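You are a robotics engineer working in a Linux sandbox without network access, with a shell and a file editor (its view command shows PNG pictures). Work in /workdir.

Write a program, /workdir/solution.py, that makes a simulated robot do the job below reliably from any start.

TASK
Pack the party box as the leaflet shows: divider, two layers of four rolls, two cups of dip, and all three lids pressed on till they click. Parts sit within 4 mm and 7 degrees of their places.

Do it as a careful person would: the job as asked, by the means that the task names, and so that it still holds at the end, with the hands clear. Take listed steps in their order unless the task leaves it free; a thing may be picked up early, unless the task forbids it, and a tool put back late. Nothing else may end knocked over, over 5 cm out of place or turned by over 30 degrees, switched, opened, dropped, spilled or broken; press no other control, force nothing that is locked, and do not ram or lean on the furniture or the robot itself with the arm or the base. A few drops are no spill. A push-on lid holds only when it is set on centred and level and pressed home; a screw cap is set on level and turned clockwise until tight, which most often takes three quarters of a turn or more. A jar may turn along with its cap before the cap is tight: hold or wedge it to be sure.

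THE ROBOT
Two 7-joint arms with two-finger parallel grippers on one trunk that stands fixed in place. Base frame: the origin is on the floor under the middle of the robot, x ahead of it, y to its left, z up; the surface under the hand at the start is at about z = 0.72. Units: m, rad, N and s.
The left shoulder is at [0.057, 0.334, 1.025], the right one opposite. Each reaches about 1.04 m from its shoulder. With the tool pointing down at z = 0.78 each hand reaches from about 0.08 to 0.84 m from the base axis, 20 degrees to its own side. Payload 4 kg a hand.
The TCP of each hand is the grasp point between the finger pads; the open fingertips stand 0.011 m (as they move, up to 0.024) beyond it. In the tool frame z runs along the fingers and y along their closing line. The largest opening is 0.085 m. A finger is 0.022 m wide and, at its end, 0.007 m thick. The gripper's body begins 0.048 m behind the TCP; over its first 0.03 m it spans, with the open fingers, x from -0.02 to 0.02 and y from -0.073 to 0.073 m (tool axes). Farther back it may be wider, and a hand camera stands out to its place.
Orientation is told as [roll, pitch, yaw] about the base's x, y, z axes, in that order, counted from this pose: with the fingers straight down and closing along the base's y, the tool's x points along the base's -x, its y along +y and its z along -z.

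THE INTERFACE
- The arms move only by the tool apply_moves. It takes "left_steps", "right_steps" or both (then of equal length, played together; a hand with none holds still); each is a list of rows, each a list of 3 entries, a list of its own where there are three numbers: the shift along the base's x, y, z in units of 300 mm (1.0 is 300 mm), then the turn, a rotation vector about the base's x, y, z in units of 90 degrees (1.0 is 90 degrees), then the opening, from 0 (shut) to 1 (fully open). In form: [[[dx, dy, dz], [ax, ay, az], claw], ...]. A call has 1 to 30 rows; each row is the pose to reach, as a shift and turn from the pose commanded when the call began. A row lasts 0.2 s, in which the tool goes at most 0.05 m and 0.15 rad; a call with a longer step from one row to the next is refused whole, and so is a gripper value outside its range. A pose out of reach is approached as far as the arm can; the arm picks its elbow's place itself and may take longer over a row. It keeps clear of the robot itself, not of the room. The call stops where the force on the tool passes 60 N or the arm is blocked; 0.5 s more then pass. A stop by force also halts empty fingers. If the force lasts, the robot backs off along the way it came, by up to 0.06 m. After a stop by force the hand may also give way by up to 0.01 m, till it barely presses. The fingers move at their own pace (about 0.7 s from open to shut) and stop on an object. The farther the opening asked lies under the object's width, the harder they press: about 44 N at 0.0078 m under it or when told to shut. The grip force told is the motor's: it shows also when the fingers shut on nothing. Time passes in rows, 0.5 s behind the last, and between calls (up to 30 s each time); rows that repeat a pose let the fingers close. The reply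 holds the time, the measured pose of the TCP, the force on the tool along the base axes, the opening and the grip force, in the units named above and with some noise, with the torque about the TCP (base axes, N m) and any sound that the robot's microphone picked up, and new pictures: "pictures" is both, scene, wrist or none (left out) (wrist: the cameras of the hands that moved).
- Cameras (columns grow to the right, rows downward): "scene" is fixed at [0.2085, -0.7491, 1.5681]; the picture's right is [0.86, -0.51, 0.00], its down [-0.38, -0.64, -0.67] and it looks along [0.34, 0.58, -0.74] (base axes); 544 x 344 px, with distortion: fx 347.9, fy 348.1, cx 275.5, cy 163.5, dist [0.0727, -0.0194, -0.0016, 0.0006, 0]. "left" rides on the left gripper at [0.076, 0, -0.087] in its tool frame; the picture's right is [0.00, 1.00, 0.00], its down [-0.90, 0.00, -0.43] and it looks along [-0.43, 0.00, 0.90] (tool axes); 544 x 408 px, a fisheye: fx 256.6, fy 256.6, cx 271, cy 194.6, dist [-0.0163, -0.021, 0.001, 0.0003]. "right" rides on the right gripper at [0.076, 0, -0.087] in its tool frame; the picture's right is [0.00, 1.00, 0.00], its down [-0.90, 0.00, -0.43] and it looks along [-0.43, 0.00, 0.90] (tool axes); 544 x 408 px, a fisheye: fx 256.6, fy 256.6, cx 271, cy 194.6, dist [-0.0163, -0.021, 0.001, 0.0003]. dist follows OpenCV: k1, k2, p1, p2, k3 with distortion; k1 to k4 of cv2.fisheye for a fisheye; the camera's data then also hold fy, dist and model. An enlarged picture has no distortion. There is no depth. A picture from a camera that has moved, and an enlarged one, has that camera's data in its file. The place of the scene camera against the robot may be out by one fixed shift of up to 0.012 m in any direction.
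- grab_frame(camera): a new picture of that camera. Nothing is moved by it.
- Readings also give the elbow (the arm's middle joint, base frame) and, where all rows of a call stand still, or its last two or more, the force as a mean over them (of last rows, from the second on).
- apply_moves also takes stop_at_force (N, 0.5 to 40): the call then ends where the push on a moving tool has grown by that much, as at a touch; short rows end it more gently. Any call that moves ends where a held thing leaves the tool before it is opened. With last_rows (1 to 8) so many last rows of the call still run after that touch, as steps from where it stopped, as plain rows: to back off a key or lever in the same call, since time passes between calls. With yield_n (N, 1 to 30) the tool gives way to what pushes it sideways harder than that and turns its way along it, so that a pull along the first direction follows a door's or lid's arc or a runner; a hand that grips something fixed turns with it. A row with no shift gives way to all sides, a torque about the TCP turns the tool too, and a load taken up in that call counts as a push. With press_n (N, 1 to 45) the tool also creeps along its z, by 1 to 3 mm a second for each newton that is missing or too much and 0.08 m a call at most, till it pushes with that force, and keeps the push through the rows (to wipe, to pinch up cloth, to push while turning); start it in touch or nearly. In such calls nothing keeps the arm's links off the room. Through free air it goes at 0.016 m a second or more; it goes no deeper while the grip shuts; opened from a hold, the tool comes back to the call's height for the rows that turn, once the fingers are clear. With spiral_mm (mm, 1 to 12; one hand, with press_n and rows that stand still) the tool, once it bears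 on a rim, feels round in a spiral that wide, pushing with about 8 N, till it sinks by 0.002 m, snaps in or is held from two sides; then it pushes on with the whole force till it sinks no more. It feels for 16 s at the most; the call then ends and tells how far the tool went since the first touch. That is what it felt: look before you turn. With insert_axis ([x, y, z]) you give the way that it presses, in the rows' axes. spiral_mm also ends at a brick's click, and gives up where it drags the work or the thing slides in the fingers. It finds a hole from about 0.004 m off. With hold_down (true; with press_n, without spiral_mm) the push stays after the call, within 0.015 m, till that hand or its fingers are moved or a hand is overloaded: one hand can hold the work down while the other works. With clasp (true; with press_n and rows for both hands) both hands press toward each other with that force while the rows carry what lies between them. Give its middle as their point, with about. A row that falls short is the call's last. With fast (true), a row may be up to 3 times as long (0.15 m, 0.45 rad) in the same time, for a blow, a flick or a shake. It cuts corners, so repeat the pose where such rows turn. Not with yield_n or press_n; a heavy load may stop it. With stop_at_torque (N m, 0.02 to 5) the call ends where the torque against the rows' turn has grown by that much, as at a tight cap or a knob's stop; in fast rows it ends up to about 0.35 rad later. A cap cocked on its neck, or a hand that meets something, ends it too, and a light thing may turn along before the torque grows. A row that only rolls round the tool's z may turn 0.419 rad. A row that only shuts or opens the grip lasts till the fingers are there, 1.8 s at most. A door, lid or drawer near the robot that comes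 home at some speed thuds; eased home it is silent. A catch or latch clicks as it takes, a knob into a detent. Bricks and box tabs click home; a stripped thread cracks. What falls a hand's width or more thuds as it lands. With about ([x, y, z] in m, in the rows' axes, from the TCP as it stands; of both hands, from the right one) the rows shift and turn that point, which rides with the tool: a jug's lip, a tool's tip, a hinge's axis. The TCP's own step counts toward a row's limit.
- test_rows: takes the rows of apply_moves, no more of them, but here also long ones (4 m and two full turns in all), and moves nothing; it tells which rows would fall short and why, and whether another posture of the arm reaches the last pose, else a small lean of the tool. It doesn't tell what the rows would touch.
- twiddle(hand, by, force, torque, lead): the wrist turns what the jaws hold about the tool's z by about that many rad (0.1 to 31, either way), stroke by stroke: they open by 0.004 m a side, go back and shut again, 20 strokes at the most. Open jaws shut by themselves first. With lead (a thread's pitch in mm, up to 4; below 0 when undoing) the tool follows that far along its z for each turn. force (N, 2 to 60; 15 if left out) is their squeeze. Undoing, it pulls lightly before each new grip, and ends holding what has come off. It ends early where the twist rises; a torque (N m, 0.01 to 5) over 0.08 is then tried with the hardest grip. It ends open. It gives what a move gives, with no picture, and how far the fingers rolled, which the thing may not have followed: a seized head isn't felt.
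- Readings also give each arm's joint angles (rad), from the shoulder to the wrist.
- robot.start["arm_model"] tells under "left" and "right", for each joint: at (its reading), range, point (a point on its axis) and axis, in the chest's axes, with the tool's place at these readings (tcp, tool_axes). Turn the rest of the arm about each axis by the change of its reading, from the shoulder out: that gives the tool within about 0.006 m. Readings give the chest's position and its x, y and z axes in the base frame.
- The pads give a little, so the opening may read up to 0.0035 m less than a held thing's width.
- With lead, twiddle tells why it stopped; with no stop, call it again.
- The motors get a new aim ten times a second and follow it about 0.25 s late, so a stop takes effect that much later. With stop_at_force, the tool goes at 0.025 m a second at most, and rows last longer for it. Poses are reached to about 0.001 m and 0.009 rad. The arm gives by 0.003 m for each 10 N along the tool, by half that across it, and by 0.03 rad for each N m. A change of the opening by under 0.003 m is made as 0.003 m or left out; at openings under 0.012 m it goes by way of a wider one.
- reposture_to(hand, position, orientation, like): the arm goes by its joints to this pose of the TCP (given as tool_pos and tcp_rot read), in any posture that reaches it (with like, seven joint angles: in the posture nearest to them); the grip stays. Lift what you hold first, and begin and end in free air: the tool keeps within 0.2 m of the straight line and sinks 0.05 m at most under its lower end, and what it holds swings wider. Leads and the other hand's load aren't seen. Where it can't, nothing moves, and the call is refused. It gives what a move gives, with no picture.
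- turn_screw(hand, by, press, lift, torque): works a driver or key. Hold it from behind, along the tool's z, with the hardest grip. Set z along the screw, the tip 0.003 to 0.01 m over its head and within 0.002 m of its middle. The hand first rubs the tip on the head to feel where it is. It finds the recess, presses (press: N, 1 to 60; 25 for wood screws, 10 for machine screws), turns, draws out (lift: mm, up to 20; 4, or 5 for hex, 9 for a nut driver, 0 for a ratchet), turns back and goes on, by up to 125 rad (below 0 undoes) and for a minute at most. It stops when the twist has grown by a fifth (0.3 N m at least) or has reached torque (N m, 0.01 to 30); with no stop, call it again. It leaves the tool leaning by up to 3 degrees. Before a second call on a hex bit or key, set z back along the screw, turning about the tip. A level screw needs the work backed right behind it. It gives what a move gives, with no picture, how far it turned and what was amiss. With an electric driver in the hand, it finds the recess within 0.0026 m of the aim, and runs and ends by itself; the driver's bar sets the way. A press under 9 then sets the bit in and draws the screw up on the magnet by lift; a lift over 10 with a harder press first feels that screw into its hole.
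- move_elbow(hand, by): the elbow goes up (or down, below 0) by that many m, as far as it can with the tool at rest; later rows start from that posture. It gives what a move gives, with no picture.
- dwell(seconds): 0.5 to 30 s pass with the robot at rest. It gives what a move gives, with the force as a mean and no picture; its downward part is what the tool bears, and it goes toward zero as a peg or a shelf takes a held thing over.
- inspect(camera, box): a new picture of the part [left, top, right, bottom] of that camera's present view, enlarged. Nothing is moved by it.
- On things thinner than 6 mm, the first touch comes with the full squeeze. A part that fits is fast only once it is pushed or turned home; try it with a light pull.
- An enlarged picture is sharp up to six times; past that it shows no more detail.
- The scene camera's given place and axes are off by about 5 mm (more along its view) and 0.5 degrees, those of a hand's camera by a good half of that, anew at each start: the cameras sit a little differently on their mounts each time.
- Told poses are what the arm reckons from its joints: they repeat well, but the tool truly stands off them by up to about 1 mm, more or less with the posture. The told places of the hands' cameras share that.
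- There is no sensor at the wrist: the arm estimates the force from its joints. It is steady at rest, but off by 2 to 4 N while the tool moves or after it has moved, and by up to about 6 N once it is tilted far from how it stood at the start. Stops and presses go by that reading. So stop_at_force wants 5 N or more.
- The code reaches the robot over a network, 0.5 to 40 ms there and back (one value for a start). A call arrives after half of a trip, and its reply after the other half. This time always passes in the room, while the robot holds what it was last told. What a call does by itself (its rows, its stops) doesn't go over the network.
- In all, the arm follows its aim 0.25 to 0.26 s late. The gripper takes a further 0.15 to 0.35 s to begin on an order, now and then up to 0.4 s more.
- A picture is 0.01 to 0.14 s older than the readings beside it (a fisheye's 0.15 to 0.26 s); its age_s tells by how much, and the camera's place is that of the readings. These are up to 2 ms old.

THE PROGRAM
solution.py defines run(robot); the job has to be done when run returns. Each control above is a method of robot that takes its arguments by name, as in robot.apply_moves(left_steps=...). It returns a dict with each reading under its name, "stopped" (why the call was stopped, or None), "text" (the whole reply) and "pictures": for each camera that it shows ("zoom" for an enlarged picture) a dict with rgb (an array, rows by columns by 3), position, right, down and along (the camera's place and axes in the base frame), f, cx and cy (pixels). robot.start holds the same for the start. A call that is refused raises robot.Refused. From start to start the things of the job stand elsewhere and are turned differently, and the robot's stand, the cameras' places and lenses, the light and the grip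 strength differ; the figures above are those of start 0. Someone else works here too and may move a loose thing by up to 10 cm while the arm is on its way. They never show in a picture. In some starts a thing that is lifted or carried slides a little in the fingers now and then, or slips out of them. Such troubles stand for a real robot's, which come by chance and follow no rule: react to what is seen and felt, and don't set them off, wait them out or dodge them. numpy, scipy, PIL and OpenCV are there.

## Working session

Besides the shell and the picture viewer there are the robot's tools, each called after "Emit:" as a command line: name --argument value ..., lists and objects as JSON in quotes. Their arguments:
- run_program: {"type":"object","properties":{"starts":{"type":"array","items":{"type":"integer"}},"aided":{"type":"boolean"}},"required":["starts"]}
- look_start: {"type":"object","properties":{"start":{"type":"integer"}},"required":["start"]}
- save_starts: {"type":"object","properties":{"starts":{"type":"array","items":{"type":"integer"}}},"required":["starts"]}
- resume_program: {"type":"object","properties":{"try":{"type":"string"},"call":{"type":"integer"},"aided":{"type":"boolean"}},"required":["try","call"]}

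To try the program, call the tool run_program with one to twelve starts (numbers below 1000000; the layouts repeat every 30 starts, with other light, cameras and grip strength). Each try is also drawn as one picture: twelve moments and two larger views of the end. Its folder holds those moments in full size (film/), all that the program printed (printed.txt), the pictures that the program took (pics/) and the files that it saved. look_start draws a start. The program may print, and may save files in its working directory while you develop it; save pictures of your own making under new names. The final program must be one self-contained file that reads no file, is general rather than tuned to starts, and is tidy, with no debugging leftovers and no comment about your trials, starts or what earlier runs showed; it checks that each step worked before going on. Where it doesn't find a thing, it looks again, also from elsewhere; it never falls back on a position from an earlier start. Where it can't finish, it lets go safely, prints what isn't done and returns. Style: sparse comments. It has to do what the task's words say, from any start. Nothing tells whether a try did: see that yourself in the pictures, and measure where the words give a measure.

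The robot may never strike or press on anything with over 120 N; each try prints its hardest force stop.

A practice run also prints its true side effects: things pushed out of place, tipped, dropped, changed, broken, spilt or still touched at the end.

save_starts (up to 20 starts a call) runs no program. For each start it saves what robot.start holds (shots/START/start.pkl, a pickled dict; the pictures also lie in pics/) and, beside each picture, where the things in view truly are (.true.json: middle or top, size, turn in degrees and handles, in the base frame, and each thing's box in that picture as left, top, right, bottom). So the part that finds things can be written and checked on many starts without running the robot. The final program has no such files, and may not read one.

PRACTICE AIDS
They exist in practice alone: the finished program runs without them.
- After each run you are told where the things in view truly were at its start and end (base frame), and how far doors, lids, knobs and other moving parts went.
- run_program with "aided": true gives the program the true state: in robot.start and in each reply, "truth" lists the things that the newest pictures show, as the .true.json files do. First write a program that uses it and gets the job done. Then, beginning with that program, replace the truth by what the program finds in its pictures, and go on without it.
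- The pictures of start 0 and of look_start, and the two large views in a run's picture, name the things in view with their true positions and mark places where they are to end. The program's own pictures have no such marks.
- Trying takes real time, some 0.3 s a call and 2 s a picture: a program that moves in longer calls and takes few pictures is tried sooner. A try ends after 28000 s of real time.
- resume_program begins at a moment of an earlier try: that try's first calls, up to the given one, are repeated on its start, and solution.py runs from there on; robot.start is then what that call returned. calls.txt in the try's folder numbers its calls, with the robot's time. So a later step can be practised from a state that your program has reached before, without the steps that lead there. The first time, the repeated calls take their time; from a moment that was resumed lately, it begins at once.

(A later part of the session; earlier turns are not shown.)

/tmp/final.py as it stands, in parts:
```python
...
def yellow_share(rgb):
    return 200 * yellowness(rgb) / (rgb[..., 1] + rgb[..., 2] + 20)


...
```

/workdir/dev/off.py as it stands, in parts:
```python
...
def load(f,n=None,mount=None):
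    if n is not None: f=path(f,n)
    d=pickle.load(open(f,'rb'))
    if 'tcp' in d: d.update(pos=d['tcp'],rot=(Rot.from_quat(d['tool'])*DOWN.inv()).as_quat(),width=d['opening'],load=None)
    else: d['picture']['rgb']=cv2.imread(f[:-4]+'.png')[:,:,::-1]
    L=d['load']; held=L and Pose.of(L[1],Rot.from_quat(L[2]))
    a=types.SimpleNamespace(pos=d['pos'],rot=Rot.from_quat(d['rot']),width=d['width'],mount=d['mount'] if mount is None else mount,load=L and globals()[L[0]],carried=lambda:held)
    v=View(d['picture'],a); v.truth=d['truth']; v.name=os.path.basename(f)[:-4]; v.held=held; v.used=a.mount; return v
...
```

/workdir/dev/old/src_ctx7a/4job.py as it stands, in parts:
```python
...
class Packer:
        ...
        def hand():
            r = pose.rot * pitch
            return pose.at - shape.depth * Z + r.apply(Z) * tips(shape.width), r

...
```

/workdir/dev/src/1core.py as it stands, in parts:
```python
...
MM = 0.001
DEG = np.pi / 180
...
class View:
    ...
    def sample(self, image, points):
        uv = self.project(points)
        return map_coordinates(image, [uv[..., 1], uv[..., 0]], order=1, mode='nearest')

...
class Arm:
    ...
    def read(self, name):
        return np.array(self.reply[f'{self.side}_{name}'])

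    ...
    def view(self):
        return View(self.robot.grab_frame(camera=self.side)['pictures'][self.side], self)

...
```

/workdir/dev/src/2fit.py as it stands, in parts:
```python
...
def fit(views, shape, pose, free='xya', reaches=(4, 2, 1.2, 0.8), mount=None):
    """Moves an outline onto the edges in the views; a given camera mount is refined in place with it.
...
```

Emit:
resume_program --try "065_start219" --call 56 --aided true

```text
start 219: the program ran to its end; ended at 106 s after 1 calls; force stops 0; side effects: pb divider is still touched; picture: runs/068_start219/film.png
truly, at the start (base frame, m): party box middle [0.522, -0.187, 0.751], turned -87.0 degrees; divider middle [0.455, -0.587, 0.751], turned -90.0 degrees; fluted liner middle [0.618, -0.395, 0.737], turned -90.0 degrees; fried party roll middle [0.603, 0.234, 0.734], turned 0.0 degrees; fried party roll middle [0.603, 0.179, 0.734], turned 0.0 degrees; fried party roll middle [0.603, 0.124, 0.734], turned 0.0 degrees; fried party roll middle [0.603, 0.069, 0.734], turned 0.0 degrees; fluted liner middle [0.618, -0.545, 0.737], turned -90.0 degrees; fried party roll middle [0.496, 0.234, 0.734], turned 0.0 degrees; fried party roll middle [0.496, 0.179, 0.734], turned 0.0 degrees; fried party roll middle [0.496, 0.124, 0.734], turned 0.0 degrees; fried party roll middle [0.496, 0.069, 0.734], turned 0.0 degrees; dip cup middle [0.404, 0.228, 0.742], turned -90.0 degrees; dip cup middle [0.404, 0.155, 0.742], turned -90.0 degrees; cup lid middle [0.404, 0.082, 0.728], turned -90.0 degrees; cup lid middle [0.405, 0.009, 0.728], turned -90.0 degrees
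truly, at the end (base frame, m): party box middle [0.522, -0.187, 0.751], turned -87.0 degrees; divider middle [0.524, -0.222, 0.795], turned -67.0 degrees; fluted liner middle [0.618, -0.395, 0.737], turned -90.0 degrees; fried party roll middle [0.603, 0.234, 0.734], turned 0.0 degrees; fried party roll middle [0.603, 0.179, 0.734], turned 0.0 degrees; fried party roll middle [0.603, 0.124, 0.734], turned 0.0 degrees; fried party roll middle [0.603, 0.069, 0.734], turned 0.0 degrees; fluted liner middle [0.618, -0.545, 0.737], turned -90.0 degrees; fried party roll middle [0.496, 0.234, 0.734], turned 0.0 degrees; fried party roll middle [0.496, 0.179, 0.734], turned 0.0 degrees; fried party roll middle [0.496, 0.124, 0.734], turned 0.0 degrees; fried party roll middle [0.496, 0.069, 0.734], turned 0.0 degrees; dip cup middle [0.404, 0.228, 0.742], turned -90.0 degrees; dip cup middle [0.404, 0.155, 0.742], turned -90.0 degrees; cup lid middle [0.404, 0.082, 0.728], turned -90.0 degrees; cup lid middle [0.405, 0.009, 0.728], turned -90.0 degrees
[0.5238, -0.2219, 0.8335] [-0.003, -0.005, -2.746] [-0.8, -0.2, 0.0] 0.0026 None
[('party box', [0.522, -0.187, 0.751], -87.0, 0, [0.72, 0.782]), ('divider', [0.524, -0.222, 0.795], -67.0, 0, [0.768, 0.822])]
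```

Emit:
resume_program --try "065_start219" --call 57 --aided true

```text
start 219: the program ran to its end; ended at 107 s after 1 calls; force stops 0; side effects: pb divider is still touched; picture: runs/069_start219/film.png
truly, at the start (base frame, m): party box middle [0.522, -0.187, 0.751], turned -87.0 degrees; divider middle [0.455, -0.587, 0.751], turned -90.0 degrees; fluted liner middle [0.618, -0.395, 0.737], turned -90.0 degrees; fried party roll middle [0.603, 0.234, 0.734], turned 0.0 degrees; fried party roll middle [0.603, 0.179, 0.734], turned 0.0 degrees; fried party roll middle [0.603, 0.124, 0.734], turned 0.0 degrees; fried party roll middle [0.603, 0.069, 0.734], turned 0.0 degrees; fluted liner middle [0.618, -0.545, 0.737], turned -90.0 degrees; fried party roll middle [0.496, 0.234, 0.734], turned 0.0 degrees; fried party roll middle [0.496, 0.179, 0.734], turned 0.0 degrees; fried party roll middle [0.496, 0.124, 0.734], turned 0.0 degrees; fried party roll middle [0.496, 0.069, 0.734], turned 0.0 degrees; dip cup middle [0.404, 0.228, 0.742], turned -90.0 degrees; dip cup middle [0.404, 0.155, 0.742], turned -90.0 degrees; cup lid middle [0.404, 0.082, 0.728], turned -90.0 degrees; cup lid middle [0.405, 0.009, 0.728], turned -90.0 degrees
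truly, at the end (base frame, m): party box middle [0.522, -0.183, 0.751], turned -88.0 degrees; divider middle [0.523, -0.221, 0.795], turned -86.0 degrees; fluted liner middle [0.618, -0.395, 0.737], turned -90.0 degrees; fried party roll middle [0.603, 0.234, 0.734], turned 0.0 degrees; fried party roll middle [0.603, 0.179, 0.734], turned 0.0 degrees; fried party roll middle [0.603, 0.124, 0.734], turned 0.0 degrees; fried party roll middle [0.603, 0.069, 0.734], turned 0.0 degrees; fluted liner middle [0.618, -0.545, 0.737], turned -90.0 degrees; fried party roll middle [0.496, 0.234, 0.734], turned 0.0 degrees; fried party roll middle [0.496, 0.179, 0.734], turned 0.0 degrees; fried party roll middle [0.496, 0.124, 0.734], turned 0.0 degrees; fried party roll middle [0.496, 0.069, 0.734], turned 0.0 degrees; dip cup middle [0.404, 0.228, 0.742], turned -90.0 degrees; dip cup middle [0.404, 0.155, 0.742], turned -90.0 degrees; cup lid middle [0.404, 0.082, 0.728], turned -90.0 degrees; cup lid middle [0.405, 0.009, 0.728], turned -90.0 degrees
[0.5233, -0.2216, 0.8335] [-0.01, 0.0, -3.081] [0.4, -0.2, 1.9] 0.0026 None
[('party box', [0.522, -0.183, 0.751], -88.0, 0, [0.72, 0.782]), ('divider', [0.523, -0.221, 0.795], -86.0, 1, [0.768, 0.822])]
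```

Emit:
resume_program --try "065_start219" --call 64 --aided true

```text
start 219: the program ran to its end; ended at 113 s after 1 calls; force stops 0; side effects: pb divider is still touched; picture: runs/070_start219/film.png
truly, at the start (base frame, m): party box middle [0.522, -0.187, 0.751], turned -87.0 degrees; divider middle [0.455, -0.587, 0.751], turned -90.0 degrees; fluted liner middle [0.618, -0.395, 0.737], turned -90.0 degrees; fried party roll middle [0.603, 0.234, 0.734], turned 0.0 degrees; fried party roll middle [0.603, 0.179, 0.734], turned 0.0 degrees; fried party roll middle [0.603, 0.124, 0.734], turned 0.0 degrees; fried party roll middle [0.603, 0.069, 0.734], turned 0.0 degrees; fluted liner middle [0.618, -0.545, 0.737], turned -90.0 degrees; fried party roll middle [0.496, 0.234, 0.734], turned 0.0 degrees; fried party roll middle [0.496, 0.179, 0.734], turned 0.0 degrees; fried party roll middle [0.496, 0.124, 0.734], turned 0.0 degrees; fried party roll middle [0.496, 0.069, 0.734], turned 0.0 degrees; dip cup middle [0.404, 0.228, 0.742], turned -90.0 degrees; dip cup middle [0.404, 0.155, 0.742], turned -90.0 degrees; cup lid middle [0.404, 0.082, 0.728], turned -90.0 degrees; cup lid middle [0.405, 0.009, 0.728], turned -90.0 degrees
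truly, at the end (base frame, m): party box middle [0.522, -0.183, 0.751], turned -88.0 degrees; divider middle [0.522, -0.218, 0.81], turned -89.0 degrees; fluted liner middle [0.618, -0.395, 0.737], turned -90.0 degrees; fried party roll middle [0.603, 0.234, 0.734], turned 0.0 degrees; fried party roll middle [0.603, 0.179, 0.734], turned 0.0 degrees; fried party roll middle [0.603, 0.124, 0.734], turned 0.0 degrees; fried party roll middle [0.603, 0.069, 0.734], turned 0.0 degrees; fluted liner middle [0.618, -0.545, 0.737], turned -90.0 degrees; fried party roll middle [0.496, 0.234, 0.734], turned 0.0 degrees; fried party roll middle [0.496, 0.179, 0.734], turned 0.0 degrees; fried party roll middle [0.496, 0.124, 0.734], turned 0.0 degrees; fried party roll middle [0.496, 0.069, 0.734], turned 0.0 degrees; dip cup middle [0.404, 0.228, 0.742], turned -90.0 degrees; dip cup middle [0.404, 0.155, 0.742], turned -90.0 degrees; cup lid middle [0.404, 0.082, 0.728], turned -90.0 degrees; cup lid middle [0.405, 0.009, 0.728], turned -90.0 degrees
[0.522, -0.2177, 0.8482] [-0.006, -0.005, -3.117] [-0.5, -0.8, 0.3] 0.0026 None
[('party box', [0.522, -0.183, 0.751], -88.0, 0, [0.72, 0.782]), ('divider', [0.522, -0.218, 0.81], -89.0, 0, [0.783, 0.837])]
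```

```bash
cd /workdir; cp dev/old/solution_065.py solution.py; ls runs | tail -5
```

```text
066_start219
067_start219
068_start219
069_start219
070_start219
```

```bash
cd /workdir; cat > /tmp/dv.py <<'E'
exec(open('/workdir/dev/off.py').read())
import collections
rows=[]
for d in sorted(glob.glob('/workdir/runs/0[3-6]*_start*')):
    for f in sorted(glob.glob(d+'/0[0-6]*.pkl')):
        if not any(k in f for k in ('approach','enter')): continue
        p=pickle.load(open(f,'rb'))
        if not p.get('load') or p['load'][0]!='Divider' or not p['truth']: continue
        t=[x for x in p['truth'] if x['name']=='divider']
        if t: rows.append((f,(t[0]['centre'][2]+0.027-p['load'][1][2])*1e3,t[0]['tilt']))
pickle.dump(rows,open('/tmp/dv.pkl','wb'))
by=collections.defaultdict(list)
for f,dz,t in rows: by[f.split('/')[3]].append(round(dz))
print(len(by),len(rows)); print({k:v for k,v in by.items() if max(map(abs,v))>2})
print(np.percentile([v[0] for v in by.values()],[1,10,50,90,99]))
E
python /tmp/dv.py; python - <<'E'
import cv2,numpy as np
a=cv2.imread('/workdir/runs/065_start219/pics/068_right.png'); b=cv2.imread('/workdir/runs/066_start219/019r_approach.png')
cv2.imwrite('/workdir/pics/m.png',np.hstack([cv2.resize(i[90:350,220:330],None,fx=3,fy=3,interpolation=cv2.INTER_CUBIC) for i in (a,b)]))
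E
```

```text
115 340
{'036_start3': [-3, -3], '037_start0': [-5, -5], '037_start3': [-3, -2], '049_start12': [-3, -3], '049_start26': [-3, -3], '050_start10': [0, 0, 3, 4, 3, 3, 4, 3, 3, 4], '050_start15': [-4, -4], '050_start19': [-2, -3], '056_start79': [-6, -6, -5], '056_start84': [0, -5, -5], '056_start85': [-5, -5], '060_start91': [-7, -7, -7], '060_start92': [-6, -6], '062_start94': [-7, -7], '062_start95': [-3, -3]}
[-6.86 -2.6   0.    0.    1.  ]
```

View /workdir/pics/m.png

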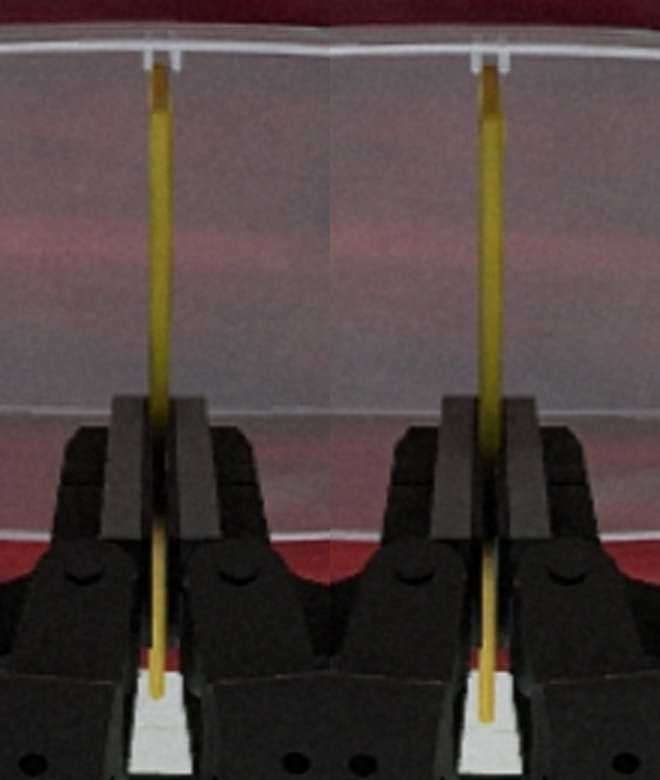

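```bash
cd /workdir; cat > /tmp/dv2.py <<'E'
exec(open('/workdir/dev/off.py').read())
def sunk(view, pose):
    drops = np.arange(-8, 20, 0.25) * MM
    points = pose([(59 * MM, y * MM, -drop) for y in (-1, 0, 1) for drop in drops])
    tones = view.sample(yellow_share(view.rgb), points).reshape(3, -1).mean(0)
    rises = gaussian_filter1d(tones, 4, order=1)
    return drops[rises.argmax()], rises.max()
R=[]
for f,dz,t in pickle.load(open('/tmp/dv.pkl','rb')):
    v=load(f); pose=max((fit([v],HeldDivider,v.held,'xyr',r) for r in ((1,0.6),(3,2,1.2,0.8))),key=lambda p:p.score)
    s,k=sunk(v,pose); pitch=(v.hand.rot.inv()*pose.rot).as_rotvec()[1]/DEG
    R.append((-s/MM-dz,k,pitch,dz,pose.score))
    if abs(R[-1][0])>1.8: print(f[14:],np.round(R[-1],1))
R=np.array(R); print(len(R),np.percentile(R[:,0],[1,10,50,90,99]).round(1),np.percentile(R[:,1],[0,1,10,50,100]).round(1),np.percentile(R[:,2],[0,5,50,95,100]).round(0))
print(R[R[:,3]<-2.5][:,[0,3]].round(1).T)
E
python /tmp/dv2.py
```

```text
036_start3/019r_approach.pkl [ 2.   6.1  0.  -3.   0.9]
039_start6/019r_approach.pkl [-8.4  2.2  0.   0.6  1. ]
045_start14/020r_enter.pkl [-2.   4.2 -0.   0.5  1. ]
045_start5/020r_enter.pkl [ 2.3  6.8  0.  -0.3  0.9]
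048_start102/021r_approach.pkl [ 1.9  6.8  0.  -0.4  0.9]
048_start12/019r_approach.pkl [ 2.   5.2 -0.  -0.5  1. ]
048_start123/019r_approach.pkl [ 2.   4.7 -0.  -0.   0.9]
048_start19/019r_approach.pkl [ 1.9  5.1 -0.  -0.1  1. ]
048_start19/024r_enter.pkl [ 2.   5.8 -0.  -0.2  0.8]
048_start7/019r_approach.pkl [-1.8  3.8  0.   0.6  1. ]
049_start12/019r_approach.pkl [ 2.1  5.1 -0.  -2.8  1. ]
049_start12/020r_enter.pkl [ 2.5  5.6  0.  -3.   0.9]
050_start10/019r_approach.pkl [ 1.8  5.7  0.  -0.3  1. ]
050_start10/020r_enter.pkl [ 1.9  5.7  0.  -0.4  1. ]
050_start10/022r_enter.pkl [3.2 2.  8.  3.3 0.9]
050_start10/024r_approach.pkl [2.6 1.7 8.  3.9 0.9]
050_start10/025r_enter.pkl [3.3 2.4 8.  3.  0.9]
050_start10/027r_enter.pkl [3.2 2.5 8.  3.3 0.9]
050_start10/029r_enter.pkl [2.7 1.8 8.  3.8 0.9]
050_start19/020r_enter.pkl [ 2.6  4.6  0.  -3.1  0.8]
052_start20/019r_approach.pkl [-7.4  1.7  0.  -0.3  1. ]
052_start20/061r_approach.pkl [-6.6  1.8  0.   0.4  1. ]
053_start10/019r_approach.pkl [ 2.2  5.7  0.  -0.5  0.9]
053_start10/020r_enter.pkl [2.2 6.2 0.  0.1 1. ]
053_start102/019r_approach.pkl [ 1.8  5.9 -0.  -0.1  1. ]
053_start102/024r_enter.pkl [ 1.8  6.5 -0.   0.2  1. ]
053_start19/026r_approach.pkl [ 1.9  5.1 -0.  -0.1  0.9]
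053_start19/029r_enter.pkl [ 1.8  5.7 -0.  -0.3  1. ]
053_start24/020r_enter.pkl [ 2.4  5.2  0.  -0.4  0.9]
054_start57/020r_enter.pkl [ 1.8  5.6 -0.   0.4  0.9]
054_start62/022r_enter.pkl [ 2.9  5.1 -0.  -0.4  1. ]
054_start62/024r_enter.pkl [2.5 5.1 0.  0.  0.9]
054_start62/026r_enter.pkl [2.4 5.9 0.  0.1 0.9]
054_start62/028r_enter.pkl [2.8 5.3 0.  0.5 0.9]
055_start61/019r_approach.pkl [ 2.1  4.5  0.  -0.3  0.9]
055_start61/020r_enter.pkl [ 2.2  5.1 -0.  -0.2  0.9]
055_start63/019r_approach.pkl [ 1.9  5.3  0.  -0.6  1. ]
055_start68/019r_approach.pkl [ 2.2  3.7  0.  -0.5  0.9]
055_start68/020r_enter.pkl [ 2.   3.5  0.  -0.3  0.9]
055_start70/022r_enter.pkl [ 2.2  6.6 -0.  -0.2  1. ]
055_start71/019r_approach.pkl [-9.8  5.3 -8.   0.8  1. ]
055_start71/020r_enter.pkl [-8.8  5.6 -8.   0.8  1. ]
055_start71/022r_enter.pkl [-9.2  5.6 -8.   1.   1. ]
055_start71/024r_enter.pkl [-9.2  5.6 -8.   0.7  1. ]
055_start71/026r_enter.pkl [-9.   5.4 -8.   0.8  1. ]
055_start71/028r_enter.pkl [-9.1  5.4 -8.   1.1  1. ]
055_start71/030r_enter.pkl [-9.3  5.3 -8.   1.1  1. ]
055_start71/033r_approach.pkl [-8.5  5.1 -8.   0.3  1. ]
055_start71/034r_enter.pkl [-9.9  5.4 -8.   0.9  0.9]
055_start71/036r_enter.pkl [-10.1   5.5  -8.    1.1   0.9]
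055_start71/038r_enter.pkl [-9.8  5.5 -8.   1.3  1. ]
055_start71/040r_enter.pkl [-10.6   5.5  -8.    1.4   0.9]
055_start71/042r_enter.pkl [-10.4   5.6  -8.    1.2   1. ]
055_start71/044r_enter.pkl [-10.2   5.8  -8.    1.2   1. ]
055_start71/047r_approach.pkl [-10.5   5.5  -8.    1.    1. ]
055_start71/048r_enter.pkl [-10.4   6.   -8.    1.2   1. ]
055_start71/050r_enter.pkl [-10.1   6.   -8.    1.1   1. ]
055_start71/052r_enter.pkl [-10.3   5.6  -8.    1.1   1. ]
055_start71/054r_enter.pkl [-10.4   6.1  -8.    0.9   1. ]
055_start71/056r_enter.pkl [-10.2   5.8  -8.    0.7   1. ]
055_start71/058r_enter.pkl [-11.3   6.1  -8.    1.3   1. ]
055_start71/061r_approach.pkl [-11.2   5.4  -8.    1.5   1. ]
055_start71/062r_enter.pkl [-11.2   6.2  -8.    1.2   1. ]
055_start71/064r_enter.pkl [-11.5   6.5  -8.    1.3   1. ]
055_start71/066r_enter.pkl [-11.3   6.4  -8.    1.3   1. ]
055_start71/068r_enter.pkl [-11.9   5.5  -8.    1.7   1. ]
055_start72/020r_enter.pkl [ 2.3  5.7 -0.  -0.3  1. ]
056_start71/020r_enter.pkl [ 2.3  5.8  0.  -0.3  0.8]
056_start79/021r_approach.pkl [ 2.1  6.8 -0.  -5.6  0.9]
056_start79/022r_enter.pkl [ 2.   4.8 -0.  -5.8  0.9]
060_start120/020r_enter.pkl [-2.   2.7  0.   0.5  0.9]
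060_start120/022r_enter.pkl [-2.   3.3  0.  -0.   1. ]
060_start89/019r_approach.pkl [ 2.2  6.8 -0.  -0.2  1. ]
060_start91/019r_approach.pkl [ 2.4  3.2  0.  -6.9  0.9]
060_start92/019r_approach.pkl [ 2.1  5.8  0.  -6.3  0.9]
060_start93/020r_enter.pkl [ 2.   6.2 -0.   0.7  0.9]
060_start93/022r_enter.pkl [ 2.4  5.9 -0.   0.3  0.9]
061_start81/019r_approach.pkl [1.9 2.2 0.  0.4 1. ]
061_start81/020r_enter.pkl [-1.9  3.  -0.   0.4  1. ]
061_start93/024r_enter.pkl [ 1.8  5.8 -0.   0.4  0.9]
062_start93/020r_enter.pkl [ 2.1  6.  -0.  -0.1  0.9]
064_start81/019r_approach.pkl [-2.   2.1  0.  -0.2  1. ]
064_start95/019r_approach.pkl [ 2.1  5.7 -0.  -0.1  1. ]
064_start95/020r_enter.pkl [ 2.3  5.9 -0.  -0.3  0.9]
064_start98/019r_approach.pkl [ 1.9  6.3 -0.  -0.4  1. ]
064_start98/020r_enter.pkl [ 2.1  6.8 -0.  -0.3  1. ]
340 [-11.3  -1.9  -0.4   2.    2.8] [1.7 1.8 3.2 4.2 7.4] [-8. -8.  0.  0.  8.]
[[ 2.   0.7 -0.7  0.8  1.7  2.1  2.5 -0.4  0.9 -0.  -0.2  2.6  2.1  2.   1.   0.2  0.1 -0.8 -1.1  2.4  1.3  1.7  2.1  0.3 -0.2  0.7  1.6  1.7]
 [-3.  -3.2 -4.8 -4.5 -2.7 -2.8 -3.  -3.1 -2.9 -3.7 -3.5 -3.1 -5.6 -5.8 -5.3 -5.5 -5.4 -5.  -4.9 -6.9 -6.8 -7.2 -6.3 -6.  -7.1 -7.5 -3.1 -3. ]]
```

```bash
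cd /workdir; ls; ls dev dev/src dev/old; wc -l dev/src/*.py solution.py; cat /tmp/e.py; cat dev/build.sh
```

```text
__pycache__
dev
pics
runs
shots
solution.py
start0
dev:
build.sh
cal.py
cal2.py
dbg.py
exp_common.py
final.py
l.sh
lib0.py
lib1.py
m.py
meas.py
odd.sh
off.py
old
p.py
sheet.py
sheet_left0.png
sheet_left1.png
sheet_left2.png
sheet_right0.png
sheet_right1.png
sheet_right2.png
sheet_scene0.png
sheet_scene1.png
sheet_scene2.png
src
t1.py
t2.py
tidy.py
track.py
x005.npy
x006.npy
x_bl.py
x_gr.py
x_sp.py

dev/old:
solution_063.py
solution_065.py
src_063
src_065
src_ctx10a
src_ctx11a
src_ctx11b
src_ctx5a
src_ctx6a
src_ctx7a
src_ctx8a
src_ctx8b
src_ctx9a
src_ctx9b
src_v0

dev/src:
1core.py
2fit.py
3shapes.py
4job.py
   342 dev/src/1core.py
   175 dev/src/2fit.py
   212 dev/src/3shapes.py
   748 dev/src/4job.py
  1439 solution.py
  2916 total
def sub(f,a,b):
    s=open(f).read(); assert s.count(a)==1,(f,a,s.count(a)); open(f,'w').write(s.replace(a,b))
def between(f,a,b,new):
    s=open(f).read(); i=s.index(a); j=s.index(b,i+1) if b else len(s); open(f,'w').write(s[:i]+new+s[j:])
C,F,S,J=['/workdir/dev/src/'+n for n in ('1core.py','2fit.py','3shapes.py','4job.py')]
cd /workdir; cat dev/src/[1-4]*.py dev/dbg.py > solution.py; echo "$1" >> solution.py
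cd /tmp && python - <<'P'
import runpy,builtins,dis,types
g=runpy.run_path('/workdir/solution.py')
def walk(c):
    for i in dis.get_instructions(c):
        if i.opname=='LOAD_GLOBAL' and i.argval not in g and not hasattr(builtins,i.argval): print('UNDEFINED',i.argval,c.co_name)
    for k in c.co_consts:
        if isinstance(k,types.CodeType): walk(k)
walk(compile(open('/workdir/solution.py').read(),'s','exec'))
P
```

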